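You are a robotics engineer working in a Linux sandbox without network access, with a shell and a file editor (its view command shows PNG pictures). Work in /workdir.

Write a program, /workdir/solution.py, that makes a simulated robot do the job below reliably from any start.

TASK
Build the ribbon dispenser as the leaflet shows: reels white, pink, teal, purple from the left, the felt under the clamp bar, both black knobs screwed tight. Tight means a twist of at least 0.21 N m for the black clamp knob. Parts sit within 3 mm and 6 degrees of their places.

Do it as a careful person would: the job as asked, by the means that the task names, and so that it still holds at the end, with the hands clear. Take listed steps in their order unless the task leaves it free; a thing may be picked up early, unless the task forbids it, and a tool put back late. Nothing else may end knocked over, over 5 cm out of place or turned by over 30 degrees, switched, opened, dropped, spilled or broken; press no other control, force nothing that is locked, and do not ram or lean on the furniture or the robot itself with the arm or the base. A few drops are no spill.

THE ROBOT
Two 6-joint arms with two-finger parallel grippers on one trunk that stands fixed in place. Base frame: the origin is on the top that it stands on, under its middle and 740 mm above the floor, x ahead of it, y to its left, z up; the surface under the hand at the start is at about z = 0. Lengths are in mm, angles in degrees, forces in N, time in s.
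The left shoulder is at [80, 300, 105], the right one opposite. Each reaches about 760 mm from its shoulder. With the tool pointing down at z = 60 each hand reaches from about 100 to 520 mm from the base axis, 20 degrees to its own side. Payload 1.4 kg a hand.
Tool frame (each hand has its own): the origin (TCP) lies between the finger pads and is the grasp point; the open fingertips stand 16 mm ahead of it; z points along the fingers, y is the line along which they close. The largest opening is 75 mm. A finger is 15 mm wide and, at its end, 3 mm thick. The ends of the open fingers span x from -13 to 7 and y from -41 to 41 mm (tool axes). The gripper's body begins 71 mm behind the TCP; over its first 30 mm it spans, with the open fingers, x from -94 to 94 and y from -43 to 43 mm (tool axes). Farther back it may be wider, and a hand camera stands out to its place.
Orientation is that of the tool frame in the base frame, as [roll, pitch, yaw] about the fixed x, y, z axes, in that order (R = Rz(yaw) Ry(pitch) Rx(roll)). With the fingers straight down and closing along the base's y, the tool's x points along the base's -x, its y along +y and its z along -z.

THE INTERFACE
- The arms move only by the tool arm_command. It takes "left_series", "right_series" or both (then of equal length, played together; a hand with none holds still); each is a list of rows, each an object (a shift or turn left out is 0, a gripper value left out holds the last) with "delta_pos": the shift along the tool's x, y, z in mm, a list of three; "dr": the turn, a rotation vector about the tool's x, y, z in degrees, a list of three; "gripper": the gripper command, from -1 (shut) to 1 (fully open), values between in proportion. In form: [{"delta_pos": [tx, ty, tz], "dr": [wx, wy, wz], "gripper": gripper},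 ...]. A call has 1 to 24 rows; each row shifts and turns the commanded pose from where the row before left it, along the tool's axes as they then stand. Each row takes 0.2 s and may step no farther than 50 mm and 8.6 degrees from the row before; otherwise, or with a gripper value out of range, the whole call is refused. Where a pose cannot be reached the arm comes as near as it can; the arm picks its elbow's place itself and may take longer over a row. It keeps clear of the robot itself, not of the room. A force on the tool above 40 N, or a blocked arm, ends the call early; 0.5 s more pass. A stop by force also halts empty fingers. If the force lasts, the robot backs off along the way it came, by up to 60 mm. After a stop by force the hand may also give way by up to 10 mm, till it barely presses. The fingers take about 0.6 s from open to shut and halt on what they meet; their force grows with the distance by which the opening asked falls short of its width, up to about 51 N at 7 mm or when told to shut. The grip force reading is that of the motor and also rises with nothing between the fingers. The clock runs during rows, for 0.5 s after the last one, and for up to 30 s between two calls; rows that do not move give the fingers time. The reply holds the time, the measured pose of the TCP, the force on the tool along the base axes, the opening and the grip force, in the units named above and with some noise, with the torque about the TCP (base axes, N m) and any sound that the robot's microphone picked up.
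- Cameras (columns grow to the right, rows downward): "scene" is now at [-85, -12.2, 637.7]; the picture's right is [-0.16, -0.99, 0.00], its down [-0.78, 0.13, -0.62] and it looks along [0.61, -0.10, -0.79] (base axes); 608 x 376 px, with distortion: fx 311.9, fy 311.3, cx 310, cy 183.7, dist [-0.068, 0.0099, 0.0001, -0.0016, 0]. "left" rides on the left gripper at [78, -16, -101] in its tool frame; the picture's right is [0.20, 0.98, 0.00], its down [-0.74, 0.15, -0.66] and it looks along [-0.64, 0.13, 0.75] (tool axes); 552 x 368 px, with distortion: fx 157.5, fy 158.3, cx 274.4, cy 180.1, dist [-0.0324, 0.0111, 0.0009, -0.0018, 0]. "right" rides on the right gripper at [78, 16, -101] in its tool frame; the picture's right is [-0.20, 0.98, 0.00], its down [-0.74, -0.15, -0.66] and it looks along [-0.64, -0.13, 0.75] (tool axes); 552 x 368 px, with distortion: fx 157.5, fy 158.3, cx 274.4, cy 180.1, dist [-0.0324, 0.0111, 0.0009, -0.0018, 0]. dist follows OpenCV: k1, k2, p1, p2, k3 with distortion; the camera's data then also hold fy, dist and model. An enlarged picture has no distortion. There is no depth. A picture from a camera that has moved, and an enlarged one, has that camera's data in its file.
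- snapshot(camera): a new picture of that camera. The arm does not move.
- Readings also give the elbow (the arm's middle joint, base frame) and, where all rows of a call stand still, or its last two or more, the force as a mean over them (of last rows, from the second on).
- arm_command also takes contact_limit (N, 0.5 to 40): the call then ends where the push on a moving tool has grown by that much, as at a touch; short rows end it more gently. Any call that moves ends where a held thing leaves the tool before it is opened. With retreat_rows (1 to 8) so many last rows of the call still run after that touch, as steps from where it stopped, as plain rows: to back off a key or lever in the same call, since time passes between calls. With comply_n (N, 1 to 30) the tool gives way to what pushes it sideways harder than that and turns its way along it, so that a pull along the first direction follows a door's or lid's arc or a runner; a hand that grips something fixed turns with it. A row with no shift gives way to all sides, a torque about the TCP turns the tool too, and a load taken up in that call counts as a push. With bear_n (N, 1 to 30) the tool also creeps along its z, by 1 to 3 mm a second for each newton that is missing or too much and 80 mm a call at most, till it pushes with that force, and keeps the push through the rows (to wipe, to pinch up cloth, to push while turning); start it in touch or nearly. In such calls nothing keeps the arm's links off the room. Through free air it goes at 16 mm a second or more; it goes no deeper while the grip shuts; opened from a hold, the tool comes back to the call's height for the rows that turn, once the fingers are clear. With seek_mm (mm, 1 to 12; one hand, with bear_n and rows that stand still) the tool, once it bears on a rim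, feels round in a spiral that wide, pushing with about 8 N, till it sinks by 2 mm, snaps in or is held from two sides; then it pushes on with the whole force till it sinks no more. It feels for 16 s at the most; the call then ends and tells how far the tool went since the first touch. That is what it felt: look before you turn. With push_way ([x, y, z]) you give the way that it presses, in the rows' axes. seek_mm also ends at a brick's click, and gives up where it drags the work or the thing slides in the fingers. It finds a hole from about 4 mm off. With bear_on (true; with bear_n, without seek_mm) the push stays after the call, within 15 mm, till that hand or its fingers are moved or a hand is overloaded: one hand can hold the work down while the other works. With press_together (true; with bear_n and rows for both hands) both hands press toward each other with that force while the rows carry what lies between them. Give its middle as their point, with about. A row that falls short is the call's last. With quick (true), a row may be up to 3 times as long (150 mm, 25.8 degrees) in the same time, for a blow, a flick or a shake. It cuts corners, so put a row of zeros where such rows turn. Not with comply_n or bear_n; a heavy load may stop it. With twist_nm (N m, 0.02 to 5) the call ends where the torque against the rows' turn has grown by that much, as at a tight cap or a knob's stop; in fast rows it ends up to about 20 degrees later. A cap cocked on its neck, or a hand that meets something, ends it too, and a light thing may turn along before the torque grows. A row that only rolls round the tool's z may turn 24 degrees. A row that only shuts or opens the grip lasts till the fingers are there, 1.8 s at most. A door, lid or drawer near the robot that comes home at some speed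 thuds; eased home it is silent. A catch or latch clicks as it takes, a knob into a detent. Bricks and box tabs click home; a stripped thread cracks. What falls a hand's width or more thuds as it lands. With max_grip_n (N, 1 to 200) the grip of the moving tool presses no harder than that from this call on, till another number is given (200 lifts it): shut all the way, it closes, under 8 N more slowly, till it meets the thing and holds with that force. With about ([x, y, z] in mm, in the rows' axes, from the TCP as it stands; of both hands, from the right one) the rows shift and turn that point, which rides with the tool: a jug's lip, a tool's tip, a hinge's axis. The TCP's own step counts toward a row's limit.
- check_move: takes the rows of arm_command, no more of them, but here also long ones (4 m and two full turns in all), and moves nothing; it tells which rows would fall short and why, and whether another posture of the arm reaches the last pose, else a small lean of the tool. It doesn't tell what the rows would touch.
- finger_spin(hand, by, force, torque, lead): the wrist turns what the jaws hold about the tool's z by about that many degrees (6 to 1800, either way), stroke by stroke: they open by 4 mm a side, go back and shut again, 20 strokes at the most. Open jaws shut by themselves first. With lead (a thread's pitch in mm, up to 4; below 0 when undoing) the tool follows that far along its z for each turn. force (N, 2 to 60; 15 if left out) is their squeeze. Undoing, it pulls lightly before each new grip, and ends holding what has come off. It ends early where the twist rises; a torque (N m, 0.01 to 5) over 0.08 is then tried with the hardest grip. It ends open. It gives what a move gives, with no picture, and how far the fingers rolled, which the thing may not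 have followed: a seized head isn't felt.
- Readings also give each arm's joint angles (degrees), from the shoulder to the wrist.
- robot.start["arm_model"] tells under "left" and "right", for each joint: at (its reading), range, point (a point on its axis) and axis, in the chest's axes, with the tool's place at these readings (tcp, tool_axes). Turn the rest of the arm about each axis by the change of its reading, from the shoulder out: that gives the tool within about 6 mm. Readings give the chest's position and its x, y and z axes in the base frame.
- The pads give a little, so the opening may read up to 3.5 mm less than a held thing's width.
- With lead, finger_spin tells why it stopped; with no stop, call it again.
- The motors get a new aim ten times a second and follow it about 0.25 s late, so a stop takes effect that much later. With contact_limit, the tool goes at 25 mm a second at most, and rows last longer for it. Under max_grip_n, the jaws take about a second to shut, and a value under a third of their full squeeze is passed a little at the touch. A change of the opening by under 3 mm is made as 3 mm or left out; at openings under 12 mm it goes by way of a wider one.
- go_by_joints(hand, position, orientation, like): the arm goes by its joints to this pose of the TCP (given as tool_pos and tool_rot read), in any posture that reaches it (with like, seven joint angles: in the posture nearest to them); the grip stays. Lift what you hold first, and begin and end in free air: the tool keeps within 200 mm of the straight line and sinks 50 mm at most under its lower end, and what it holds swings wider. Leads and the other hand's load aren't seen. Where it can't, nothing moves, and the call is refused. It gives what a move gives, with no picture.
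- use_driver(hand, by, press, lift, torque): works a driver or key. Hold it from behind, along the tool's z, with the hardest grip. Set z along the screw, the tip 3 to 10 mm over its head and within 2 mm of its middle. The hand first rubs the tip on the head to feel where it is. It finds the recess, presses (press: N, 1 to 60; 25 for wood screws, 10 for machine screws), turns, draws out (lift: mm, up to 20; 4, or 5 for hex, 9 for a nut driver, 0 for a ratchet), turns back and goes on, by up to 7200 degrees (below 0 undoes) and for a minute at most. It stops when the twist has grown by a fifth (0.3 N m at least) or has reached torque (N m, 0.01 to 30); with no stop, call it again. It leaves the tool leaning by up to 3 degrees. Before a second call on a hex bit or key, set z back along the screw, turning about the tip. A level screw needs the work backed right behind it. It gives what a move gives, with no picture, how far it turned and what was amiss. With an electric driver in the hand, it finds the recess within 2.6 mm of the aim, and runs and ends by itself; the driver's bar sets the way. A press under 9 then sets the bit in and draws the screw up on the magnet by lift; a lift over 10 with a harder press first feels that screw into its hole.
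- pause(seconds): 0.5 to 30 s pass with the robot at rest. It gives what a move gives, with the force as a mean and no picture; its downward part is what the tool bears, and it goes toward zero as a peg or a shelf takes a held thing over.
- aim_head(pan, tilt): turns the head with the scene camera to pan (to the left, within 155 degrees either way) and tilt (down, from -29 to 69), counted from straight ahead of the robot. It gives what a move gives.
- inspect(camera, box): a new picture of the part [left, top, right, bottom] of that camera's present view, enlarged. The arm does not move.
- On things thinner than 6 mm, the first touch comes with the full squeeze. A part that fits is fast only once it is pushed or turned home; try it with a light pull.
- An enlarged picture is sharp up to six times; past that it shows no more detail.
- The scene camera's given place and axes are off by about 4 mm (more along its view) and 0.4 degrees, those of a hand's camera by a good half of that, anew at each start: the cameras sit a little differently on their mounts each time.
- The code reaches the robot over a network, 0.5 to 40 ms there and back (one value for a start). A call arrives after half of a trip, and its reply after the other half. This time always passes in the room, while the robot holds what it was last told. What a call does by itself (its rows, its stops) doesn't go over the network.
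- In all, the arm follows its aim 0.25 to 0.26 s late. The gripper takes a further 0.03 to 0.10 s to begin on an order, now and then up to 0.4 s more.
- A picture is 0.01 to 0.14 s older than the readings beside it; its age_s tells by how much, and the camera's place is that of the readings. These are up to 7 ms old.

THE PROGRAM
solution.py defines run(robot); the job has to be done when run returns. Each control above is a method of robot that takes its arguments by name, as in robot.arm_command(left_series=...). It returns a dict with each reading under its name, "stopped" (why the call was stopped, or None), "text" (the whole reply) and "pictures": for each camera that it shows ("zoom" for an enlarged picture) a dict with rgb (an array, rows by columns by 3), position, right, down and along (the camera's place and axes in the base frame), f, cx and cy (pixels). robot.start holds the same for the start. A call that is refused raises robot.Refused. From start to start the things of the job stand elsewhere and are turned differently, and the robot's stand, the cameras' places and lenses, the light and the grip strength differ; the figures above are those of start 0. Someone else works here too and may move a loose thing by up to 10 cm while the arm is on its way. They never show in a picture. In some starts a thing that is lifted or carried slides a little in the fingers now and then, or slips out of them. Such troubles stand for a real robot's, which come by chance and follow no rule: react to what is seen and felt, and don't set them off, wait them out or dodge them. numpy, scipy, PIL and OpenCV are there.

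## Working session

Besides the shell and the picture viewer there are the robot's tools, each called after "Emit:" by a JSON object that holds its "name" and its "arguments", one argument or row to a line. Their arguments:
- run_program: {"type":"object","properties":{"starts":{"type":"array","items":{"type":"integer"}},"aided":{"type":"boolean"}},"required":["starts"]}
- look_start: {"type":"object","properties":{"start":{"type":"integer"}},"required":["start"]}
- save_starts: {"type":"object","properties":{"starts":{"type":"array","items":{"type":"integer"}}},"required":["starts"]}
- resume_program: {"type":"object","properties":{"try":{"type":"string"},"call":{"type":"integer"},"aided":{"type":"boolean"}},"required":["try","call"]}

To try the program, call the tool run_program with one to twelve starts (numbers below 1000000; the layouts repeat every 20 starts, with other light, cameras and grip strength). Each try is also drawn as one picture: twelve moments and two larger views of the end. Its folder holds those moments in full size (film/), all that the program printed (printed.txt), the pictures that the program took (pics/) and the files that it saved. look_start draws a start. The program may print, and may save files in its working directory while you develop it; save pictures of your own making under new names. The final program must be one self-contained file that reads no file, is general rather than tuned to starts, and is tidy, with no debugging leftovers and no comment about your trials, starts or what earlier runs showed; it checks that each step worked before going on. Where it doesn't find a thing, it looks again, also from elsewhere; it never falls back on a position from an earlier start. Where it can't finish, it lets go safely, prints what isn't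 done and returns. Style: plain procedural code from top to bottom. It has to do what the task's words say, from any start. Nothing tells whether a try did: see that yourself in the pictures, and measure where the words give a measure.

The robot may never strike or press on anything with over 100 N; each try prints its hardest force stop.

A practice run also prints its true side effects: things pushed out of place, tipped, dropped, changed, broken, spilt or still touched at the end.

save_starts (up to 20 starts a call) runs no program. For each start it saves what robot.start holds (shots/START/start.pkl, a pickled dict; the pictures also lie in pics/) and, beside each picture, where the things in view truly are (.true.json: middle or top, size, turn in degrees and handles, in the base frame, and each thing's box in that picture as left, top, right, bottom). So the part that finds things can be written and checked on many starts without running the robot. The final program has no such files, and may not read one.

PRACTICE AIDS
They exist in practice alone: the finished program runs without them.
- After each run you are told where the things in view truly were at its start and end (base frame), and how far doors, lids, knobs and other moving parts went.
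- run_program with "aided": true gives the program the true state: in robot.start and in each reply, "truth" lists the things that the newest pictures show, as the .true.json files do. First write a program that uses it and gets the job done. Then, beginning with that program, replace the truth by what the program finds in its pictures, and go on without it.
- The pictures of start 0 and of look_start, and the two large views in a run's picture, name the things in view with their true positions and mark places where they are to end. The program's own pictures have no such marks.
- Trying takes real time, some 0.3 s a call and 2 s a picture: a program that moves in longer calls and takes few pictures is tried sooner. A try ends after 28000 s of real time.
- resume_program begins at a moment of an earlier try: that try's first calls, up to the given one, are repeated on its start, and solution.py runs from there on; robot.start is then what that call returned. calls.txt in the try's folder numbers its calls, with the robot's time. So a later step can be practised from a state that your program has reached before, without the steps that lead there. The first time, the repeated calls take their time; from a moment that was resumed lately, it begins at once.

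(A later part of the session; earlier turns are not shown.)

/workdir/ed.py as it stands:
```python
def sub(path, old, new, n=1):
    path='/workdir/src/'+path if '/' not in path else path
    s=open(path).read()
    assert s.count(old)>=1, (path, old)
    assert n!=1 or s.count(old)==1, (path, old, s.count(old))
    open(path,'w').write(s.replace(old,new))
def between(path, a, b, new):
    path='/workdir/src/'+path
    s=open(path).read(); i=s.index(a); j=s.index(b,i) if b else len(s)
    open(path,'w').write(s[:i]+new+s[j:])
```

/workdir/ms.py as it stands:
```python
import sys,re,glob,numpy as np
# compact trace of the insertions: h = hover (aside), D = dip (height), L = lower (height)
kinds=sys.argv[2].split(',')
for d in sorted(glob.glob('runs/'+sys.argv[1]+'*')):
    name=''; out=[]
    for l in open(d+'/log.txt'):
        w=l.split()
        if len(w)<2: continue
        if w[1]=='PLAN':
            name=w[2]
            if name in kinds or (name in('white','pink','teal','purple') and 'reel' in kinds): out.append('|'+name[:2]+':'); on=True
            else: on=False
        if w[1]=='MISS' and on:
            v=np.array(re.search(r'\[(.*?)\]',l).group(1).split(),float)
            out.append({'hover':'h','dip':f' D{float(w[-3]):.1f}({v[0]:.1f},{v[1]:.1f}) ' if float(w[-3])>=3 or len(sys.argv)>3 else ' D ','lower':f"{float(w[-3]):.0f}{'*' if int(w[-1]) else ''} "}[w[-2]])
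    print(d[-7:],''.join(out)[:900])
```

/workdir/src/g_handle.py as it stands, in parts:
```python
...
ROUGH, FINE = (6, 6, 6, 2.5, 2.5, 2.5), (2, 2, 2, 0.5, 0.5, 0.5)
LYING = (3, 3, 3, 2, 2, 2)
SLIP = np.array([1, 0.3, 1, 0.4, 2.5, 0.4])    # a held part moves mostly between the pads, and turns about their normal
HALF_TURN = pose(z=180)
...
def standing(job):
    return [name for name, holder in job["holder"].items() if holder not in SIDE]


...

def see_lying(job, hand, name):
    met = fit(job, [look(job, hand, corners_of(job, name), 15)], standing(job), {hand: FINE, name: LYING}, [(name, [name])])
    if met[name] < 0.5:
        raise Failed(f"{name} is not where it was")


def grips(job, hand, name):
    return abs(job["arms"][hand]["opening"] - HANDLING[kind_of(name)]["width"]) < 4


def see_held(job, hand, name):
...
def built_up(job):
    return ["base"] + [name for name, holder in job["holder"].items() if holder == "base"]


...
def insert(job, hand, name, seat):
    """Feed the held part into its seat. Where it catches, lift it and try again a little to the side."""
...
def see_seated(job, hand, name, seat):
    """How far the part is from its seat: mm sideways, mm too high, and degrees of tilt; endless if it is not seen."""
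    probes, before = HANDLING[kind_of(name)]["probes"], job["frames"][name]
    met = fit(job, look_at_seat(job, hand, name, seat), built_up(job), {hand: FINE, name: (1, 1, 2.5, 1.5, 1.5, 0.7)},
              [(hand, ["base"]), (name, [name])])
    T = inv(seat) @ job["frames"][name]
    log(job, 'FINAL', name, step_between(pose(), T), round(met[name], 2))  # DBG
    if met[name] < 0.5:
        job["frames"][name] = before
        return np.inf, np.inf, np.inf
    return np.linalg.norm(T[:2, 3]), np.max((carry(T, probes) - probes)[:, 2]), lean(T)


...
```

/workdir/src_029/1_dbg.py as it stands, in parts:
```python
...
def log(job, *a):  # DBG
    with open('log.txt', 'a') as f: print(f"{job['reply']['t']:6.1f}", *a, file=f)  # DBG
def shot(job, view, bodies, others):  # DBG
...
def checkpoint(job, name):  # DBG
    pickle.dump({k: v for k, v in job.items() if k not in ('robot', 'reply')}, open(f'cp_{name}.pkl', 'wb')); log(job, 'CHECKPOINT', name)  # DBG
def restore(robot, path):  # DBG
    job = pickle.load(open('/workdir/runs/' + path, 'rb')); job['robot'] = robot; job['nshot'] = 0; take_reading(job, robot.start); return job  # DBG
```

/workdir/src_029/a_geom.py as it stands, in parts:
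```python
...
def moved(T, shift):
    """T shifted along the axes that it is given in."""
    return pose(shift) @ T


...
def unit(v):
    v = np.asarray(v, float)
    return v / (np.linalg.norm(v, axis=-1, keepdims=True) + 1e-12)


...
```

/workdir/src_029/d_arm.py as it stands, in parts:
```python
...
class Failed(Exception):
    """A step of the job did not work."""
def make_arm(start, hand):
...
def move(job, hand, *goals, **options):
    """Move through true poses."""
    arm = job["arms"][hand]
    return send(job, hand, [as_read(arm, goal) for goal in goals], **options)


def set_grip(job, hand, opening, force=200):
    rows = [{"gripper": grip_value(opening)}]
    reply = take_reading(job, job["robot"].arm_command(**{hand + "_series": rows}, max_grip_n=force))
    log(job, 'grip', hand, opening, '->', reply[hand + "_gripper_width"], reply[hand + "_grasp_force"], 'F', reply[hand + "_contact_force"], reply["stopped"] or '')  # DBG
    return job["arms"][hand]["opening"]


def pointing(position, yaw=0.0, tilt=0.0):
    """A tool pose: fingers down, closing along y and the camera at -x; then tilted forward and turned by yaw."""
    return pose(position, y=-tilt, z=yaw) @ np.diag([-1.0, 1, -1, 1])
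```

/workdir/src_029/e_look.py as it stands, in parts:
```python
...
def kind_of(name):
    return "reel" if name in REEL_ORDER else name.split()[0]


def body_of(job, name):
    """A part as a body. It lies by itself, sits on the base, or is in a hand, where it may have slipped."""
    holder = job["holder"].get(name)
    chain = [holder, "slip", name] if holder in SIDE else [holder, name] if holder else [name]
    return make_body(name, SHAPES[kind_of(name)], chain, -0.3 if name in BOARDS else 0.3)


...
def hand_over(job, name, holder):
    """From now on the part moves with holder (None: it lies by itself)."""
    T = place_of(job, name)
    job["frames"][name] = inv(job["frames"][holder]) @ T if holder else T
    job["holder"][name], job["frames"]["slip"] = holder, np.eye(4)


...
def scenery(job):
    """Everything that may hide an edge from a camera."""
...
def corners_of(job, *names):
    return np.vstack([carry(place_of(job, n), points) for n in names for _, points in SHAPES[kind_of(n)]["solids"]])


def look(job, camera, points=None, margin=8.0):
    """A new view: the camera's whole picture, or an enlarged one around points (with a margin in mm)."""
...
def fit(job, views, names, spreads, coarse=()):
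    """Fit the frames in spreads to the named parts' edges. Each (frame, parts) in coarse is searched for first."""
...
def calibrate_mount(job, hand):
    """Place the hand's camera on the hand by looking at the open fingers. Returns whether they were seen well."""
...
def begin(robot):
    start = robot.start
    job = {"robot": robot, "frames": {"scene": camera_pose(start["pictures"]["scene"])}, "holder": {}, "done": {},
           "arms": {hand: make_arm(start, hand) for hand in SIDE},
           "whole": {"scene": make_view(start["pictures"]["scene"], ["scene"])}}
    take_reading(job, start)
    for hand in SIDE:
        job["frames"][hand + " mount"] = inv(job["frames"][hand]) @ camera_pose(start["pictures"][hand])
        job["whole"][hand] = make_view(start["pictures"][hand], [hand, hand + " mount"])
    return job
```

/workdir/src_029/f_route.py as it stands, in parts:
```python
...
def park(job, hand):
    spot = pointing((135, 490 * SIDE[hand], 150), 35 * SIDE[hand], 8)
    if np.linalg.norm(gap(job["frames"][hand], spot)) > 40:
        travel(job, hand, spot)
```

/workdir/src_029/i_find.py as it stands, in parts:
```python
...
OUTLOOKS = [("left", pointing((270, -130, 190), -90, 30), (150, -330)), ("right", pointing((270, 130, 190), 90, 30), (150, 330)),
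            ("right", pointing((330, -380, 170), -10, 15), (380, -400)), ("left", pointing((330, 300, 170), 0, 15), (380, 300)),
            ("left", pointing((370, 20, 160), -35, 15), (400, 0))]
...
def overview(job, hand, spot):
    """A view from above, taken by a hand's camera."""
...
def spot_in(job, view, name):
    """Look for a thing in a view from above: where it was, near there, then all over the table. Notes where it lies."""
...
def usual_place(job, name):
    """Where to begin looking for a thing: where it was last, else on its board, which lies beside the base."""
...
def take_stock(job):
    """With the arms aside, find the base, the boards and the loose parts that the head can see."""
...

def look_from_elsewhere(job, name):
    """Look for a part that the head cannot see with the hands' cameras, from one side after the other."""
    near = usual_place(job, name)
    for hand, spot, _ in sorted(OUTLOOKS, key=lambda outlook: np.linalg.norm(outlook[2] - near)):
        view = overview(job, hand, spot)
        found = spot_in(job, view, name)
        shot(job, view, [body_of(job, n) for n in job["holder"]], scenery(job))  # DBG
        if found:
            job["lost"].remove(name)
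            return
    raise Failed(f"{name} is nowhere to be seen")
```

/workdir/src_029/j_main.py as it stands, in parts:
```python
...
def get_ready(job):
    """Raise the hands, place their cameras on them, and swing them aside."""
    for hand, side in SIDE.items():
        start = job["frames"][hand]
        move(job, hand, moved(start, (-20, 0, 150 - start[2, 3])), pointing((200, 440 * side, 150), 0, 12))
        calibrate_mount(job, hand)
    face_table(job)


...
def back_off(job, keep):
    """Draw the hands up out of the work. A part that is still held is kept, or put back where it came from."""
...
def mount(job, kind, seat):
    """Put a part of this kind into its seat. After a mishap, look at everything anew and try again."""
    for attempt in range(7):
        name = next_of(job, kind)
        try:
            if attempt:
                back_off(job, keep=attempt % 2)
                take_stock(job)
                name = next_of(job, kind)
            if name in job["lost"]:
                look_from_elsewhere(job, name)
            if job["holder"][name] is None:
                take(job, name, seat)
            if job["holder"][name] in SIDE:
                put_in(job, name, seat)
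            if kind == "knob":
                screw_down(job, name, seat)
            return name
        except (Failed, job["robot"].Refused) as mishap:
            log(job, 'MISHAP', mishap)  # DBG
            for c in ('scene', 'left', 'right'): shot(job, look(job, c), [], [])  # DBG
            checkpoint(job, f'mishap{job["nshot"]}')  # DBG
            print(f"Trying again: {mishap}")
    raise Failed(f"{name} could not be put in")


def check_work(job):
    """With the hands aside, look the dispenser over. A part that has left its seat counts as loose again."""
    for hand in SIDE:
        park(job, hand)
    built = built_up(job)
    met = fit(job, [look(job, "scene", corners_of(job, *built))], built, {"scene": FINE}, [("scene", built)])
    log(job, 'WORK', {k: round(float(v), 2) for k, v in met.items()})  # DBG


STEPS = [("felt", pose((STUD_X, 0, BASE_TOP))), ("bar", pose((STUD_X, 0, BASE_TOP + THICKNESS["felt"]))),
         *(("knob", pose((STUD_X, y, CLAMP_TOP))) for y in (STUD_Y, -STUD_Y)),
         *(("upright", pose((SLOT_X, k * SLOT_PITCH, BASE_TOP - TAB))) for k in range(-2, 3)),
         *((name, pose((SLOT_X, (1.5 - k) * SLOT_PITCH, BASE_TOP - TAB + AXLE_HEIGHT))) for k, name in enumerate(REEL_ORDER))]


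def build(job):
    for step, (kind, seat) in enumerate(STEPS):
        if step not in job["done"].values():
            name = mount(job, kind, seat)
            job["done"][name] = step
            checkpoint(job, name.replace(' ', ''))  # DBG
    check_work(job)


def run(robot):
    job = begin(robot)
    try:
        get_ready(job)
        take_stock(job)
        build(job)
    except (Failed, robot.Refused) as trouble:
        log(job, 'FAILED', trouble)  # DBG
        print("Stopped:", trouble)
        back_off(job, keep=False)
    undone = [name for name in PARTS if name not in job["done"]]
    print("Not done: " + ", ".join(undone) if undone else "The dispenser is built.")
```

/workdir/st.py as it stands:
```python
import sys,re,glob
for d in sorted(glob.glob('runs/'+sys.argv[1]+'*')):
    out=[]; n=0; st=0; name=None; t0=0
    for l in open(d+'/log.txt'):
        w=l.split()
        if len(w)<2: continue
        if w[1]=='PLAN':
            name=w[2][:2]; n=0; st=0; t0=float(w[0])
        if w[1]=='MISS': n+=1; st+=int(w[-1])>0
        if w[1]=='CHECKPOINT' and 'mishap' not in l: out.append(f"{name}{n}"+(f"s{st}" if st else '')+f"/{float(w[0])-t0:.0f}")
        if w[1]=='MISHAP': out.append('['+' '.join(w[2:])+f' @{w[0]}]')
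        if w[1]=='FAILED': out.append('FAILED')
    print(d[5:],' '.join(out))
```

```bash
cd /workdir && cat > /tmp/e2.py <<'EOF'
import sys; sys.path.insert(0,'/workdir')
from ed import *
sub('g_handle.py', 'LYING = (3, 3, 3, 2, 2, 2)\n', 'LYING, SEATED = (3, 3, 3, 2, 2, 2), (1, 1, 2.5, 1.5, 1.5, 0.7)\n')
sub('g_handle.py', '{hand: FINE, name: (1, 1, 2.5, 1.5, 1.5, 0.7)}', '{hand: FINE, name: SEATED}')
between('g_handle.py', 'def see_lying', 'def grips', '''def see_lying(job, hand, name):
    views, before = [look(job, hand, corners_of(job, name), 15)], job["frames"][name]
    for scale in (1, 3):
        if fit(job, views, standing(job), {hand: FINE, name: scale * np.array(LYING)}, [(name, [name])])[name] > 0.45 + 0.05 * scale:
            return
        job["frames"][name] = before
    raise Failed(f"{name} is not where it was")


''')
between('i_find.py', 'def look_from_elsewhere', None, '''def outlook_over(place):
    """The hand on the side of a place on the table, and a pose from which its camera sees that place."""
    hand = "left" if place[1] > 0 else "right"
    shoulder = np.array([SHOULDER_X, SHOULDER_Y * SIDE[hand]])
    outward = place - shoulder
    spot = shoulder + unit(outward) * np.clip(np.linalg.norm(outward) - 130, 185, 400)
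    return hand, pointing((*spot, 160), np.degrees(np.arctan2(outward[1], outward[0])), 10)


def look_from_elsewhere(job, name):
    """Look for a part that the head cannot see with the hands' cameras, from one side after the other."""
    near = usual_place(job, name)
    outlooks = [outlook[:2] for outlook in sorted(OUTLOOKS, key=lambda outlook: np.linalg.norm(outlook[2] - near))]
    outlooks.insert(1, outlook_over(near))
    for hand, spot in outlooks:
        view = overview(job, hand, spot)
        found = spot_in(job, view, name)
        shot(job, view, [body_of(job, n) for n in job["holder"]], scenery(job))  # DBG
        if found:
            job["lost"].remove(name)
            return
    raise Failed(f"{name} is nowhere to be seen")


''')
between('j_main.py', 'def check_work', 'STEPS =', '''def check_work(job):
    """With the hands aside, look the dispenser over. A part that has left its seat counts as loose again."""
    for hand in SIDE:
        park(job, hand)
    built = built_up(job)
    unfastened = {name: SEATED for name in built if kind_of(name) in ("upright", "reel")}
    met = fit(job, [look(job, "scene", corners_of(job, *built))], built, {"scene": FINE, **unfastened}, [("scene", built)])
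    log(job, 'WORK', {k: round(float(v), 2) for k, v in met.items()})  # DBG
    for name in unfastened:
        if met[name] < 0.3:
            hand_over(job, name, None)
            del job["done"][name]


''')
between('j_main.py', 'def build', None, '''def build(job):
    """Take the steps that are not done, in the leaflet's order."""
    for step, (kind, seat) in enumerate(STEPS):
        if step not in job["done"].values():
            name = mount(job, kind, seat)
            job["done"][name] = step
            checkpoint(job, name.replace(' ', ''))  # DBG


def give_up(job):
    """Put down what is held and take the hands away from the work."""
    try:
        back_off(job, keep=False)
        for hand in SIDE:
            park(job, hand)
    except job["mishaps"] as mishap:
        print("While making room:", mishap)
        for hand in SIDE:
            set_grip(job, hand, 60)


def run(robot):
    job = begin(robot)
    try:
        get_ready(job)
        for _ in range(3):
            take_stock(job)
            build(job)
            check_work(job)
            if len(job["done"]) == len(PARTS):
                break
    except job["mishaps"] as mishap:
        log(job, 'FAILED', mishap)  # DBG
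        print("Stopped:", mishap)
        give_up(job)
    undone = [name for name in PARTS if name not in job["done"]]
    print("Not done: " + ", ".join(undone) if undone else "The dispenser is built.")
''')
sub('j_main.py', 'except (Failed, job["robot"].Refused) as mishap:', 'except job["mishaps"] as mishap:')
sub('e_look.py', '''           "arms": {hand: make_arm(start, hand) for hand in SIDE},''', '''           "arms": {hand: make_arm(start, hand) for hand in SIDE}, "mishaps": (Failed, robot.Refused, ValueError),''')
sub('1_dbg.py', "if k not in ('robot', 'reply')}", "if k not in ('robot', 'reply', 'mishaps')}")
sub('1_dbg.py', "job['robot'] = robot;", "job['robot'] = robot; job['mishaps'] = (Failed, robot.Refused);")
EOF
python3 /tmp/e2.py && cat > mk.py <<'EOF'
import glob,sys
final = 'final' in sys.argv
out=''
for f in sorted(glob.glob('/workdir/src/*.py')):
    if final and f.endswith('1_dbg.py'): continue
    s=''.join(l for l in open(f) if not (final and l.rstrip().endswith('# DBG')))
    out += s.strip('\n')+'\n\n\n'
open('/workdir/solution.py','w').write(out.rstrip('\n')+'\n')
compile(out,'s','exec'); print(len(out.split('\n')),'lines')
EOF
python3 mk.py && grep -h "mount " runs/02[4-6]*/log.txt | sed "s/'[a-z]* finger -*1': np.float64//g" | cut -c1-150 | awk '{print}' | head -30
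```

```text
1577 lines
   2.6 mount left {(1.0), (1.0)} [-0.53 -1.21 -4.87  0.   -0.05 -0.09]
   5.3 mount right {(0.9670458847942954), (1.0)} [ 1.3   0.32 -2.58  0.03  0.01 -0.01]
   2.6 mount left {(0.9638840653408763), (1.0)} [-0.09 -3.02  1.03  0.04  0.01  0.02]
   5.3 mount right {(1.0), (1.0)} [1.36 2.51 4.37 0.03 0.04 0.04]
 283.9 roll 180 [-0.22, 0.05, -0.14] [2.4, -2.3, 0.9] 25.1 stopped in row 3 (left hand): the torque grew by the amount 
   2.6 mount left {(0.9823444509292096), (0.988113847184478)} [ 1.12 -0.51 -1.42  0.05  0.   -0.04]
   5.2 mount right {(0.9664494397798848), (0.9880335619936534)} [ 1.7   0.57 -1.31 -0.    0.01 -0.02]
 287.3 roll 180 [0.15, 0.07, -0.17] [2.2, -2.7, 0.2] 25.0 stopped in row 3 (left hand): the torque grew by the amount 
   2.6 mount left {(1.0), (1.0)} [ 0.85 -1.33  2.89  0.03 -0.01 -0.06]
   5.3 mount right {(0.979861226356061), (0.9625073335680336)} [ 2.31 -1.93  3.39  0.03  0.02 -0.04]
   2.6 mount left {(1.0), (0.9668508366145508)} [-1.65 -3.24 -2.6   0.05 -0.03 -0.02]
   5.3 mount right {(1.0), (0.9809227105147564)} [0.56 0.86 0.51 0.02 0.03 0.04]
 344.8 roll 180 [-0.03, 0.12, -0.11] [2.6, -1.2, 1.6] 24.9 stopped in row 3 (left hand): the torque grew by the amount 
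   2.6 mount left {(1.0), (1.0)} [-1.72 -1.67  0.56  0.02 -0.04 -0.02]
   5.3 mount right {(1.0), (1.0)} [ 0.52  1.03 -1.73  0.07  0.07  0.16]
   2.6 mount left {(1.0), (1.0)} [-0.33  0.18  0.05 -0.01  0.02  0.04]
   4.4 mount right {(0.9814610277893081), (0.9653299528578171)} [-1.24  1.93 -1.41 -0.09 -0.06 -0.09]
   2.6 mount left {(1.0), (1.0)} [-2.31 -2.11  1.83  0.1  -0.07 -0.08]
   5.3 mount right {(1.0), (1.0)} [ 0.66  2.06 -1.19 -0.03 -0.03 -0.08]
 291.5 roll 180 [0.07, 0.16, -0.32] [2.3, -1.2, 1.4] 25.2 stopped in row 3 (left hand): the torque grew by the amount 
   2.5 mount left {(0.9807309121398317), (0.9677377243414097)} [ 1.38 -1.72  0.65  0.02  0.05  0.05]
   5.2 mount right {(1.0), (0.9678410230161489)} [ 1.4  -3.31 -3.35  0.13  0.09  0.12]
   2.6 mount left {(0.9809783511532698), (0.9678136990894982)} [ 0.66 -2.42 -0.87  0.07  0.04  0.06]
   5.4 mount right {(1.0), (1.0)} [0.34 0.03 1.84 0.04 0.   0.  ]
 272.6 roll 180 [0.28, 0.07, -0.28] [3.1, -2.8, 1.6] 25.2 stopped in row 3 (left hand): the torque grew by the amount 
 294.7 roll 180 [0.08, 0.24, -0.27] [3.5, -1.0, 1.2] 26.8 stopped in row 2 (left hand): the torque grew by the amount 
   2.6 mount left {(0.9813272551464055), (1.0)} [-2.48  0.45  1.86 -0.01 -0.04  0.01]
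   5.3 mount right {(1.0), (0.9612426264395958)} [-0.05  2.7   1.36 -0.05  0.03  0.06]
 286.1 roll 180 [-0.22, -0.11, -0.11] [0.5, 1.0, 0.8] 24.8 stopped in row 3 (left hand): the torque grew by the amount 
   2.6 mount left {(1.0), (0.9868432576010199)} [-0.32  2.39  3.42 -0.05 -0.05 -0.1 ]
```

```bash
cd /workdir && cat > /tmp/e3.py <<'EOF'
import sys; sys.path.insert(0,'/workdir')
from ed import *
sub('j_main.py', '''        move(job, hand, moved(start, (-20, 0, 150 - start[2, 3])), pointing((200, 440 * side, 150), 0, 12))
        calibrate_mount(job, hand)
''', '''        move(job, hand, moved(start, (-20, 0, 150 - start[2, 3])))
        for x, y in ((200, 440), (150, 490), (270, 400)):
            move(job, hand, pointing((x, y * side, 150), 0, 12))
            if calibrate_mount(job, hand):
                break
''')
EOF
python3 /tmp/e3.py && python3 mk.py
```

```text
1580 lines
```

Emit:
{"name": "run_program", "arguments": {
  "starts": [60,61,62,63,64,65]
}}

```text
start 60: the program ran to its end; ended at 634 s after 480 calls; force stops 0; side effects: none; picture: runs/030_start60/film.png
truly, at the start (base frame, mm): wooden upright middle [385.0, 336.0, 47.0], turned -90.0 degrees; wooden upright middle [385.0, 290.0, 47.0], turned -90.0 degrees; wooden upright middle [386.0, 244.0, 47.0], turned -90.0 degrees; wooden upright middle [386.0, 198.0, 47.0], turned -90.0 degrees; wooden upright middle [386.0, 152.0, 47.0], turned -90.0 degrees; white lace reel middle [383.0, -320.0, 34.0], turned 2.0 degrees; pink ribbon reel middle [287.0, -414.0, 34.0], turned 2.0 degrees; teal ribbon reel middle [387.0, -410.0, 34.0], turned 2.0 degrees; purple ribbon reel middle [283.0, -324.0, 34.0], turned 2.0 degrees; green felt strip middle [241.0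, 244.0, 19.0], turned -90.0 degrees; silver clamp bar middle [296.0, 244.0, 20.0], turned -90.0 degrees; black clamp knob middle [314.0, -262.0, 15.0], turned -170.0 degrees; black clamp knob middle [408.0, -225.0, 15.0], turned -130.0 degrees; board of uprights middle [331.0, 244.0, 8.0], turned -90.0 degrees; board of reels middle [334.0, -342.0, 7.0], turned -88.0 degrees; small pink lace top middle [602.0, 277.0, 31.0], its own corners (two of the hem, then the upper outer ends) [[618.0, 350.0, 10.0], [666.0, 185.0, 2.0], [597.0, 252.0, 1.0], [583.0, 273.0, 1.0]], the middle of its top edge [662.0, 247.0, 2.0], 15% lying open
truly, at the end (base frame, mm): wooden upright middle [385.0, 336.0, 47.0], turned -90.0 degrees; wooden upright middle [385.0, 290.0, 47.0], turned -90.0 degrees; wooden upright middle [386.0, 244.0, 47.0], turned -90.0 degrees; wooden upright middle [386.0, 198.0, 47.0], turned -90.0 degrees; wooden upright middle [416.0, 60.0, 22.0], turned 180.0 degrees; white lace reel middle [383.0, -320.0, 34.0], turned 2.0 degrees; pink ribbon reel middle [287.0, -414.0, 34.0], turned 2.0 degrees; teal ribbon reel middle [387.0, -410.0, 34.0], turned 2.0 degrees; purple ribbon reel middle [283.0, -324.0, 34.0], turned 2.0 degrees; green felt strip middle [259.0, -60.0, 26.0], turned -90.0 degrees; silver clamp bar middle [260.0, -60.0, 33.0], turned -90.0 degrees; black clamp knob middle [259.0, -164.0, 43.0], turned 177.0 degrees; black clamp knob middle [260.0, 44.0, 43.0], turned -151.0 degrees; board of reels middle [334.0, -342.0, 7.0], turned -88.0 degrees; board of uprights middle [331.0, 244.0, 8.0], turned -90.0 degrees
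Trying again: the left arm was stopped on its way
Trying again: upright 1 is not where it was
Trying again: upright 1 is not where it was
Trying again: upright 1 is not where it was
Trying again: upright 1 is not where it was
Trying again: upright 1 is not where it was
Trying again: upright 1 is not where it was
Stopped: upright 1 could not be put in
Not done: upright 1, upright 2, upright 3, upright 4, upright 5, white, pink, teal, purple

start 61: the program ran to its end; ended at 928 s after 800 calls; force stops 0; side effects: none; picture: runs/030_start61/film.png
truly, at the start (base frame, mm): wooden upright middle [405.0, 322.0, 47.0], turned -93.0 degrees; wooden upright middle [403.0, 276.0, 47.0], turned -93.0 degrees; wooden upright middle [401.0, 230.0, 47.0], turned -93.0 degrees; wooden upright middle [398.0, 184.0, 47.0], turned -93.0 degrees; wooden upright middle [396.0, 138.0, 47.0], turned -93.0 degrees; white lace reel middle [379.0, -312.0, 34.0], turned 7.0 degrees; pink ribbon reel middle [291.0, -413.0, 34.0], turned 7.0 degrees; teal ribbon reel middle [390.0, -401.0, 34.0], turned 7.0 degrees; purple ribbon reel middle [280.0, -324.0, 34.0], turned 7.0 degrees; green felt strip middle [256.0, 237.0, 19.0], turned -93.0 degrees; silver clamp bar middle [311.0, 234.0, 20.0], turned -93.0 degrees; black clamp knob middle [172.0, -248.0, 7.0], turned 124.0 degrees; black clamp knob middle [360.0, -243.0, 15.0], turned -83.0 degrees; board of uprights middle [346.0, 232.0, 8.0], turned -93.0 degrees; board of reels middle [332.0, -338.0, 7.0], turned -83.0 degrees; small pink lace top middle [602.0, 277.0, 31.0], its own corners (two of the hem, then the upper outer ends) [[618.0, 350.0, 10.0], [666.0, 185.0, 2.0], [597.0, 252.0, 1.0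], [583.0, 273.0, 1.0]], the middle of its top edge [662.0, 247.0, 2.0], 15% lying open
truly, at the end (base frame, mm): wooden upright middle [344.0, 27.0, 51.0], turned -90.0 degrees; wooden upright middle [344.0, -16.0, 51.0], turned -90.0 degrees; wooden upright middle [343.0, -60.0, 51.0], turned -90.0 degrees; wooden upright middle [343.0, -103.0, 51.0], turned -90.0 degrees; wooden upright middle [343.0, -147.0, 51.0], turned -90.0 degrees; white lace reel middle [344.0, 5.0, 71.0], turned 0.0 degrees; pink ribbon reel middle [343.0, -38.0, 71.0], turned -1.0 degrees; teal ribbon reel middle [343.0, -82.0, 71.0], turned -1.0 degrees; purple ribbon reel middle [343.0, -125.0, 71.0], turned -1.0 degrees; green felt strip middle [260.0, -60.0, 26.0], turned -90.0 degrees; silver clamp bar middle [259.0, -60.0, 33.0], turned -90.0 degrees; black clamp knob middle [259.0, -164.0, 43.0], turned 116.0 degrees; black clamp knob middle [260.0, 44.0, 43.0], turned -115.0 degrees; board of reels middle [332.0, -338.0, 7.0], turned -83.0 degrees; board of uprights middle [346.0, 232.0, 8.0], turned -93.0 degrees
Trying again: upright 3 does not go in
The dispenser is built.

start 62: the program ran to its end; ended at 1346 s after 1175 calls; force stops 0; side effects: none; picture: runs/030_start62/film.png
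truly, at the start (base frame, mm): wooden upright middle [326.0, 324.0, 47.0], turned -85.0 degrees; wooden upright middle [330.0, 278.0, 47.0], turned -85.0 degrees; wooden upright middle [334.0, 232.0, 47.0], turned -85.0 degrees; wooden upright middle [338.0, 186.0, 47.0], turned -85.0 degrees; wooden upright middle [342.0, 140.0, 47.0], turned -85.0 degrees; white lace reel middle [325.0, -325.0, 34.0], turned 0.0 degrees; teal ribbon reel middle [325.0, -415.0, 34.0], turned 0.0 degrees; purple ribbon reel middle [225.0, -325.0, 34.0], turned 0.0 degrees; green felt strip middle [190.0, 219.0, 19.0], turned -85.0 degrees; silver clamp bar middle [245.0, 224.0, 20.0], turned -85.0 degrees; black clamp knob middle [129.0, -247.0, 7.0], turned 57.0 degrees; black clamp knob middle [306.0, -246.0, 15.0], turned 47.0 degrees; board of uprights middle [279.0, 227.0, 8.0], turned -85.0 degrees; small pink lace top middle [552.0, 277.0, 31.0], its own corners (two of the hem, then the upper outer ends) [[568.0, 350.0, 10.0], [616.0, 185.0, 2.0], [547.0, 252.0, 1.0], [533.0, 273.0, 1.0]], the middle of its top edge [612.0, 247.0, 2.0], 15% lying open; board of reels middle [275.0, -345.0, 7.0], turned -90.0 degrees; green shorts middle [546.0, -388.0, 37.0], its own corners (two of the hem, then the upper outer ends) [[508.0, -364.0, 1.0], [527.0, -450.0, 2.0], [577.0, -412.0, 2.0], [592.0, -363.0, 1.0]], the middle of its top edge [638.0, -382.0, 6.0], 24% lying open
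truly, at the end (base frame, mm): wooden upright middle [294.0, 26.0, 51.0], turned -90.0 degrees; wooden upright middle [294.0, -17.0, 51.0], turned -90.0 degrees; wooden upright middle [293.0, -60.0, 51.0], turned -90.0 degrees; wooden upright middle [293.0, -103.0, 51.0], turned -90.0 degrees; wooden upright middle [293.0, -148.0, 51.0], turned -90.0 degrees; white lace reel middle [294.0, 5.0, 71.0], turned 0.0 degrees; pink ribbon reel middle [293.0, -38.0, 71.0], turned 0.0 degrees; teal ribbon reel middle [293.0, -81.0, 72.0], turned 0.0 degrees; purple ribbon reel middle [294.0, -124.0, 72.0], turned -1.0 degrees; green felt strip middle [210.0, -60.0, 26.0], turned -90.0 degrees; silver clamp bar middle [210.0, -60.0, 33.0], turned -90.0 degrees; black clamp knob middle [210.0, -164.0, 43.0], turned 38.0 degrees; black clamp knob middle [210.0, 44.0, 43.0], turned 19.0 degrees; board of reels middle [275.0, -345.0, 7.0], turned -90.0 degrees; board of uprights middle [279.0, 227.0, 8.0], turned -85.0 degrees; small blue lace top middle [544.0, -576.0, 32.0], its own corners (two of the hem, then the upper outer ends) [[465.0, -583.0, 6.0], [479.0, -532.0, 1.0], [550.0, -496.0, 41.0], [621.0, -582.0, 1.0]], the middle of its top edge [557.0, -534.0, 59.0], 13% lying open
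Trying again: knob 2 is not where it was
Trying again: the base is not where it was
Trying again: upright 2 does not go in
Trying again: upright 2 does not go in
Trying again: upright 4 does not go in
The dispenser is built.

start 63: the program ran to its end; ended at 1566 s after 1346 calls; force stops 0; side effects: none; picture: runs/030_start63/film.png
truly, at the start (base frame, mm): wooden upright middle [327.0, 237.0, 47.0], turned -86.0 degrees; wooden upright middle [330.0, 191.0, 47.0], turned -86.0 degrees; wooden upright middle [333.0, 145.0, 47.0], turned -86.0 degrees; wooden upright middle [336.0, 99.0, 47.0], turned -86.0 degrees; wooden upright middle [339.0, 53.0, 47.0], turned -86.0 degrees; white lace reel middle [325.0, -425.0, 34.0], turned 0.0 degrees; pink ribbon reel middle [225.0, -515.0, 34.0], turned 0.0 degrees; teal ribbon reel middle [325.0, -515.0, 34.0], turned 0.0 degrees; green felt strip middle [188.0, 136.0, 19.0], turned -86.0 degrees; silver clamp bar middle [243.0, 140.0, 20.0], turned -86.0 degrees; black clamp knob middle [292.0, -336.0, 15.0], turned -99.0 degrees; black clamp knob middle [350.0, -363.0, 15.0], turned -68.0 degrees; purple sock middle [546.0, 307.0, 19.0], its own corners (two of the hem, then the upper outer ends) [[492.0, 277.0, 3.0], [598.0, 326.0, 1.0], [564.0, 342.0, 2.0], [551.0, 343.0, 7.0]], the middle of its top edge [566.0, 320.0, 51.0], 38% lying open; dispenser leaflet middle [526.0, -148.0, 133.0], turned -87.0 degrees; purple sock middle [553.0, 377.0, 16.0], its own corners (two of the hem, then the upper outer ends) [[488.0, 361.0, 3.0], [571.0, 411.0, 9.0], [540.0, 426.0, 2.0], [585.0, 416.0, 19.0]], the middle of its top edge [586.0, 362.0, 15.0], 40% lying open; small pink lace top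 middle [552.0, 177.0, 31.0], its own corners (two of the hem, then the upper outer ends) [[568.0, 250.0, 10.0], [616.0, 85.0, 2.0], [547.0, 152.0, 1.0], [533.0, 173.0, 1.0]], the middle of its top edge [612.0, 147.0, 2.0], 15% lying open
truly, at the end (base frame, mm): wooden upright middle [328.0, 237.0, 47.0], turned -86.0 degrees; wooden upright middle [330.0, 191.0, 47.0], turned -86.0 degrees; wooden upright middle [334.0, 145.0, 47.0], turned -86.0 degrees; wooden upright middle [294.0, -203.0, 51.0], turned -90.0 degrees; wooden upright middle [293.0, -247.0, 51.0], turned -90.0 degrees; white lace reel middle [325.0, -425.0, 34.0], turned 0.0 degrees; pink ribbon reel middle [225.0, -515.0, 34.0], turned 0.0 degrees; teal ribbon reel middle [325.0, -515.0, 34.0], turned 0.0 degrees; purple ribbon reel middle [225.0, -425.0, 34.0], turned 0.0 degrees; green felt strip middle [210.0, -161.0, 26.0], turned -90.0 degrees; silver clamp bar middle [210.0, -160.0, 33.0], turned -90.0 degrees; black clamp knob middle [210.0, -56.0, 43.0], turned -127.0 degrees; black clamp knob middle [210.0, -264.0, 43.0], turned -117.0 degrees; board of reels middle [275.0, -445.0, 7.0], turned -90.0 degrees; dispenser base middle [264.0, -160.0, 25.0], turned -90.0 degrees; board of uprights middle [278.0, 142.0, 8.0], turned -86.0 degrees
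Trying again: knob 1 does not go in
Trying again: knob 1 does not go in
Trying again: knob 1 does not go in
Trying again: upright 2 does not go in
Trying again: upright 2 does not go in
Trying again: upright 2 does not go in
Trying again: upright 2 does not go in
Trying again: upright 2 does not go in
Trying again: the left arm was stopped on its way
Trying again: upright 2 does not go in
Stopped: upright 2 could not be put in
Not done: upright 2, upright 3, upright 5, white, pink, teal, purple

start 64: the program ran to its end; ended at 1071 s after 926 calls; force stops 0; side effects: none; picture: runs/030_start64/film.png
truly, at the start (base frame, mm): wooden upright middle [360.0, 282.0, 47.0], turned -95.0 degrees; wooden upright middle [356.0, 236.0, 47.0], turned -95.0 degrees; wooden upright middle [352.0, 190.0, 47.0], turned -95.0 degrees; wooden upright middle [348.0, 145.0, 47.0], turned -95.0 degrees; wooden upright middle [345.0, 99.0, 47.0], turned -95.0 degrees; white lace reel middle [323.0, -368.0, 34.0], turned 3.0 degrees; pink ribbon reel middle [228.0, -463.0, 34.0], turned 3.0 degrees; teal ribbon reel middle [328.0, -458.0, 34.0], turned 3.0 degrees; purple ribbon reel middle [223.0, -374.0, 34.0], turned 3.0 degrees; green felt strip middle [208.0, 202.0, 19.0], turned -95.0 degrees; silver clamp bar middle [262.0, 198.0, 20.0], turned -95.0 degrees; black clamp knob middle [262.0, -281.0, 15.0], turned -135.0 degrees; black clamp knob middle [348.0, -299.0, 15.0], turned -52.0 degrees; board of uprights middle [297.0, 195.0, 8.0], turned -95.0 degrees; small pink lace top middle [552.0, 227.0, 31.0], its own corners (two of the hem, then the upper outer ends) [[568.0, 300.0, 10.0], [616.0, 135.0, 2.0], [547.0, 202.0, 1.0], [533.0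, 223.0, 1.0]], the middle of its top edge [612.0, 197.0, 2.0], 15% lying open; purple sock middle [546.0, 357.0, 19.0], its own corners (two of the hem, then the upper outer ends) [[492.0, 327.0, 3.0], [598.0, 376.0, 1.0], [564.0, 392.0, 2.0], [551.0, 393.0, 7.0]], the middle of its top edge [566.0, 370.0, 51.0], 38% lying open
truly, at the end (base frame, mm): wooden upright middle [325.0, 296.0, 47.0], turned -93.0 degrees; wooden upright middle [322.0, 255.0, 47.0], turned -93.0 degrees; wooden upright middle [360.0, 206.0, 22.0], turned -3.0 degrees; wooden upright middle [303.0, 105.0, 22.0], turned -63.0 degrees; wooden upright middle [293.0, -197.0, 51.0], turned -90.0 degrees; white lace reel middle [323.0, -368.0, 34.0], turned 3.0 degrees; pink ribbon reel middle [228.0, -463.0, 34.0], turned 3.0 degrees; teal ribbon reel middle [328.0, -458.0, 34.0], turned 3.0 degrees; purple ribbon reel middle [223.0, -374.0, 34.0], turned 3.0 degrees; green felt strip middle [209.0, -111.0, 26.0], turned -90.0 degrees; silver clamp bar middle [209.0, -110.0, 33.0], turned -91.0 degrees; black clamp knob middle [210.0, -6.0, 43.0], turned -163.0 degrees; black clamp knob middle [209.0, -214.0, 43.0], turned -82.0 degrees; board of reels middle [274.0, -391.0, 7.0], turned -87.0 degrees; board of uprights middle [264.0, 207.0, 8.0], turned -93.0 degrees; dispenser base middle [264.0, -110.0, 25.0], turned -90.0 degrees
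Trying again: upright 2 does not go in
Trying again: upright 2 does not go in
Trying again: upright 1 does not go in
Trying again: upright 1 does not go in
Trying again: no way to take hold of upright 5
Trying again: no way to take hold of upright 5
Trying again: no way to take hold of upright 5
Stopped: upright 5 could not be put in
Not done: upright 1, upright 2, upright 4, upright 5, white, pink, teal, purple

start 65: the program ran to its end; ended at 1365 s after 1191 calls; force stops 0; side effects: none; picture: runs/030_start65/film.png
truly, at the start (base frame, mm): wooden upright middle [402.0, 329.0, 47.0], turned -92.0 degrees; wooden upright middle [400.0, 283.0, 47.0], turned -92.0 degrees; wooden upright middle [399.0, 237.0, 47.0], turned -92.0 degrees; wooden upright middle [398.0, 191.0, 47.0], turned -92.0 degrees; wooden upright middle [397.0, 145.0, 47.0], turned -92.0 degrees; white lace reel middle [374.0, -329.0, 34.0], turned 0.0 degrees; pink ribbon reel middle [274.0, -418.0, 34.0], turned 0.0 degrees; teal ribbon reel middle [374.0, -419.0, 34.0], turned 0.0 degrees; purple ribbon reel middle [274.0, -328.0, 34.0], turned 0.0 degrees; green felt strip middle [254.0, 241.0, 19.0], turned -92.0 degrees; silver clamp bar middle [309.0, 239.0, 20.0], turned -92.0 degrees; black clamp knob middle [265.0, -276.0, 15.0], turned -62.0 degrees; black clamp knob middle [390.0, -214.0, 11.0], turned -178.0 degrees; board of uprights middle [344.0, 238.0, 8.0], turned -92.0 degrees; board of reels middle [324.0, -348.0, 7.0], turned -90.0 degrees; small pink lace top middle [602.0, 277.0, 31.0], its own corners (two of the hem, then the upper outer ends) [[618.0, 350.0, 10.0], [666.0, 185.0, 2.0], [597.0, 252.0, 1.0], [583.0, 273.0, 1.0]],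 the middle of its top edge [662.0, 247.0, 2.0], 15% lying open
truly, at the end (base frame, mm): wooden upright middle [402.0, 329.0, 47.0], turned -92.0 degrees; wooden upright middle [401.0, 283.0, 47.0], turned -92.0 degrees; wooden upright middle [399.0, 237.0, 47.0], turned -92.0 degrees; wooden upright middle [398.0, 191.0, 47.0], turned -92.0 degrees; wooden upright middle [398.0, 145.0, 51.0], turned -91.0 degrees; white lace reel middle [374.0, -329.0, 34.0], turned 0.0 degrees; pink ribbon reel middle [274.0, -418.0, 34.0], turned 0.0 degrees; teal ribbon reel middle [374.0, -419.0, 34.0], turned 0.0 degrees; purple ribbon reel middle [274.0, -328.0, 34.0], turned 0.0 degrees; green felt strip middle [260.0, -61.0, 26.0], turned -90.0 degrees; silver clamp bar middle [260.0, -60.0, 33.0], turned -90.0 degrees; black clamp knob middle [260.0, -164.0, 43.0], turned -171.0 degrees; black clamp knob middle [260.0, 44.0, 43.0], turned 57.0 degrees; board of reels middle [324.0, -348.0, 7.0], turned -90.0 degrees; board of uprights middle [344.0, 238.0, 8.0], turned -92.0 degrees
Trying again: upright 4 does not go in
Trying again: upright 4 does not go in
Trying again: upright 4 does not go in
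Trying again: upright 4 does not go in
Trying again: upright 4 does not go in
Trying again: upright 4 does not go in
Trying again: upright 4 does not go in
Stopped: upright 4 could not be put in
Not done: upright 1, upright 2, upright 3, upright 4, upright 5, white, pink, teal, purple
```

```bash
cd /workdir; python3 st.py 030; python3 ms.py 030 upright x | cut -c1-700; python3 ms.py 030 felt,bar,knob | cut -c1-500;  python3 ms.py 030 reel x
```

```text
030_start60 fe7/49 ba8s1/42 kn7/205 kn3/176 [the left arm was stopped on its way @506.9] [upright 1 is not where it was @526.5] [upright 1 is not where it was @545.7] [upright 1 is not where it was @565.4] [upright 1 is not where it was @585.0] [upright 1 is not where it was @604.7] [upright 1 is not where it was @625.0] FAILED
030_start61 fe7s1/54 ba8/40 kn3/196 kn4/181 [upright 3 does not go in @590.4] up34/159 up6/37 up3/28 up4/32 up7/38 wh7/39 pi7/37 te6/35 pu6/35
030_start62 fe5/48 ba8s1/39 kn7/200 [knob 2 is not where it was @310.7] kn5/198 [the base is not where it was @547.3] up26/138 up4/31 up4/29 [upright 2 does not go in @820.6] [upright 2 does not go in @922.7] up9/44 [upright 4 does not go in @1094.9] up53/222 wh7/40 pi5/33 te5/34 pu5/30
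030_start63 fe13/74 ba9/40 kn4/185 [knob 1 does not go in @393.9] [knob 1 does not go in @472.4] [knob 1 does not go in @560.8] kn25s3/263 up3/29 up14/69 [upright 2 does not go in @947.2] [upright 2 does not go in @1069.2] [upright 2 does not go in @1182.7] [upright 2 does not go in @1300.6] [upright 2 does not go in @1414.0] [the left arm was stopped on its way @1430.4] [upright 2 does not go in @1550.0] FAILED
030_start64 fe26s6/109 ba9s1/42 kn4/178 kn3/182 up8/48 [upright 2 does not go in @676.9] [upright 2 does not go in @783.9] [upright 1 does not go in @915.4] [upright 1 does not go in @1032.6] [no way to take hold of upright 5 @1049.5] [no way to take hold of upright 5 @1055.8] [no way to take hold of upright 5 @1055.8] FAILED
030_start65 fe24s7/110 ba9s1/40 kn9/208 kn3/188 [upright 4 does not go in @674.2] [upright 4 does not go in @782.1] [upright 4 does not go in @896.1] [upright 4 does not go in @1000.7] [upright 4 does not go in @1115.1] [upright 4 does not go in @1229.4] [upright 4 does not go in @1348.1] FAILED
start60 |up:|up:|up:|up:|up:|up:|up:
start61 |up:hh D6.4(1.4,-1.6) h D6.9(1.4,-0.9) h D6.8(1.2,-0.1) hhh D7.4(-0.0,-2.7) h D7.6(0.2,-0.3) hhhh D6.4(1.3,-1.3) h D5.1(1.8,-1.9) hhh D6.6(2.2,-0.8) hhhhh D6.6(0.3,-1.6) h D3.5(0.5,-0.9)  D0.5(0.5,-0.8) 1 |up:h D6.9(0.6,-2.4) h D3.7(1.6,-0.7)  D-1.4(1.3,-0.9) -0 |up:h D0.9(1.0,-0.6) -0 |up:hh D1.4(1.2,-0.8) 0 |up:hh D6.2(2.2,-4.5) h D3.2(2.0,-0.6)  D0.8(1.5,-0.8) 0 
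start62 |up:h D5.2(1.2,-1.3) hhh D9.8(1.9,-4.2) hhh D7.9(1.0,-2.9) hh D7.3(2.4,-4.5) hhh D9.5(1.4,-5.0) h D7.8(1.2,-3.8) hhhh D3.6(0.7,-1.0)  D-1.4(0.8,-0.8) -0 |up:hh D0.9(1.0,-1.3) -0 |up:hh D0.0(1.3,-0.7) -0 |up:h D7.6(3.2,-2.8) h D7.1(4.0,-2.9) hhh D7.5(2.6,-3.6) hhh D7.9(4.4,-3.4) hh D7.5(3.5,-2.9) hhh D7.4(2.2,-1.9) hhh D7.8(3.6,-2.9) hh D7.8(4.0,-3.1) hh D7.6(3.4,-3.5) hhh D7.4(2.8,-2.7) h D7.7(4.6,-2.2) hhh D7.3(2.6,-3.1) hhh D7.6(3.2,-3.4) h D7.6(4.1,-1.9) hh D7.7(3.5,-3.4) hh D7.5(2.9,-2.0) |up:hhhh D7.3(3.2,-2.1) hh D-0.8(1.3,-0.5) -0 |up:hh D6.8(4.0,-3.4) hh D6.9(3.6,-2.7) hh D7.2(3.8,-3.4) hhhh D6.4(2.6,-3.3) hhh D6.5(2.8,-2.8) hh D7.4(3.8,-2.8) hhh D6.9(3.5,-3.1) hhh D6.9(3.3,-
start63 |up:h D-1.8(0.2,-1.5) -0 |up:h D8.4(4.1,-3.0) h D7.2(3.8,-2.2) h D8.2(3.6,-2.5) h D6.6(3.2,-1.3) h D7.6(3.9,-2.0) hh D-1.8(0.6,-0.6) -0 |up:hh D7.2(-2.3,-2.6) h D7.7(0.2,-1.8) hh D6.8(-1.2,-1.8) hhh D6.8(-2.6,-2.3) h D7.2(-1.7,-2.0) h D7.7(-1.0,-1.2) h D8.0(-0.9,-2.8) hhh D7.1(-3.3,-3.1) hhh D7.7(-1.4,-2.6) hhh D6.4(0.8,-1.2) h D6.6(-2.3,-2.4) hh D7.1(-2.0,-2.5) hhh D7.2(-2.2,-1.4) h D6.0(0.4,-0.8) hh D7.4(-2.8,-2.1) hh D6.6(-2.5,-2.3) |up:h D7.0(-2.2,-2.2) h D7.3(-1.1,-2.8) h D7.1(-1.2,-2.5) hh D7.9(-1.2,-1.8) h D6.4(-1.4,-0.8) h D7.4(-0.8,-2.1) hh D7.5(-1.1,-1.6) hh D7.8(-1.5,-2.9) hhh D7.4(-1.9,-3.9) h D7.4(0.5,-2.3) h D7.3(-1.9,-1.7) hhhhh D7.5(-0.6,-2.6) hhh D7.7(-2.0,-2.9) h D6
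start64 |up:hh D7.1(4.2,-2.7) h D6.8(3.2,-2.4) h D-1.3(0.1,-0.8) 0 |up:hh D7.3(-1.4,-2.8) hh D6.4(-2.0,-0.9) h D7.9(-0.5,-1.8) hhh D8.0(0.0,-2.8) h D7.1(1.3,-0.9) h D8.1(-1.5,-2.4) h D8.2(-1.3,-3.2) hhhh D8.2(-0.8,-3.2) hh D6.8(-3.0,-1.8) h D6.2(1.3,-1.3) hhh D8.3(-0.4,-2.4) h D7.8(0.4,-1.5) hh D8.1(0.3,-2.3) hh D6.8(0.7,-1.1) h D6.6(1.1,-2.2) hh D8.3(0.5,-1.9) |up:hhh D7.3(-0.7,-2.1) h D8.6(-0.9,-2.4) hh D7.2(-1.1,-2.4) h D7.1(-0.1,-1.7) hhh D7.4(0.5,-1.7) h D8.4(-0.1,-3.3) hhh D7.2(-0.9,-2.0) hhh D7.4(0.7,-1.5) hh D7.8(-2.2,-3.9) h D6.7(0.7,-1.7) h D7.2(-0.0,-2.3) h D7.4(-0.5,-2.2) hhh D8.1(-1.2,-3.0) hhh D7.3(-1.7,-1.9) hhh D7.1(-1.1,-3.0) hh D7.4(0.4,-0.6) |up:|up:|up:
start65 |up:hh D7.5(-0.1,-1.8) h D6.8(1.1,-1.7) h D6.4(1.1,-1.3) h D6.9(0.3,-0.2) hhhh D7.2(1.3,-1.9) h D6.0(1.5,-0.9) hhh D6.9(2.2,-1.1) hhhhhh D7.7(0.4,-0.1) hhh D5.8(1.0,-0.8) hhhh D7.0(0.8,-2.7) hhh D7.2(0.5,-0.6) hhh D7.5(0.7,-1.8) h D7.4(1.2,-0.9) h D8.4(0.5,-0.6) hhh D6.1(1.2,-2.3) h D7.2(2.2,-0.4) |up:hh D7.0(-0.7,-1.2) h D7.8(-0.1,-0.3) h D7.6(-0.3,0.4) hh D7.2(1.0,-1.1) hhhh D6.8(-2.2,-2.0) h D7.6(-1.1,-0.9) h D7.6(0.6,-1.7) hhh D7.1(-0.3,-2.1) hhh D8.1(-0.6,-2.2) h D7.3(0.8,-0.7) hhhh D8.8(-1.1,-0.8) h D7.1(0.5,-0.7) hhh D8.2(-1.1,0.2) h D7.2(0.6,-1.5) hh D6.0(1.1,-2.2) hh D7.2(0.8,-1.2) |up:hh D7.7(0.4,-2.1) hh D7.5(0.4,-1.9) h D6.0(0.8,-0.8) hhh D7.7(0.1,-2.0) hh D7.0(1.1,-1.5) 
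start60 |fe:hhhh D 16 6 |ba:hhhh D 7 7 3* |kn:hhhhh D 6 |kn:h D 6 
start61 |fe:hh D 15 12 11 8* |ba:hhhhh D 9 3 |kn:h D 6 |kn:hh D 6 
start62 |fe:hh D 16 6 |ba:hhh D 10 7 7 4* |kn:hhhhh D 7 |kn:|kn:hhh D 7 
start63 |fe:hhhh D5.7(-0.4,-1.1) hhhhh D 10 6 |ba:hhhhhh D 8 3 |kn:hh D 6 |kn:hh D7.2(-0.6,0.8) h D7.7(-0.4,0.3) h D7.9(-0.6,0.6) hhh D8.0(-0.3,-0.4) hh D8.0(0.2,-0.2) hh D7.8(0.6,-0.5) h D7.9(-0.4,-0.7) h D8.0(-0.0,0.3) hhh D7.5(-0.5,0.1) h D7.9(0.6,0.3) h D7.9(-0.4,-0.2) h D7.9(0.8,0.5) h D8.0(0.5,0.0) hh D7.8(-0.5,-0.2) h D7.9(0.7,-0.0) hhhh D7.9(-0.3,-0.1) |kn:h D6.4(-0.1,-0.1) h D7.2(-0.4,-0.4) h D7.4(0.3,0.2) h D7.3(0.2,-0.1) hhh D7.3(-0.0,0.0) h D7.4(0.6,0.0) h D7.3(0.6,-0.3) hh D7.4(-0.0
start64 |fe:hhhh D3.2(0.4,-0.8)  D 15 12 12 13* 12* 12* hhhhh D 15 12 12 12* 14* 10* 9 7 |ba:hhh D4.2(0.2,-1.1)  D 12 7 7 4* |kn:hh D 6 |kn:h D 7 
start65 |fe:hh D 14 12 13 13* 13 13* 13* 13* hhhhhh D 13 12 12 14* 10* 8* |ba:hhh D 11 7 7 6* 4 |kn:hh D4.9(-0.1,1.2) hhhh D 6 |kn:h D 6 
start60 
start61 |wh:hh D-0.3(-1.1,0.8) 27 20 14 7 |pi:hh D1.4(-0.3,-0.3) 29 21 15 9 |te:hh D0.5(1.1,0.7) 25 15 6 |pu:hh D0.6(-0.3,1.6) 25 17 8 
start62 |wh:hhh D-1.4(0.4,1.1) 21 13 6 |pi:h D0.1(-0.2,0.1) 23 14 6 |te:h D-0.0(0.5,-0.2) 21 12 4 |pu:h D0.9(1.1,-0.1) 23 13 4 
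start63 
start64 
start65 
```

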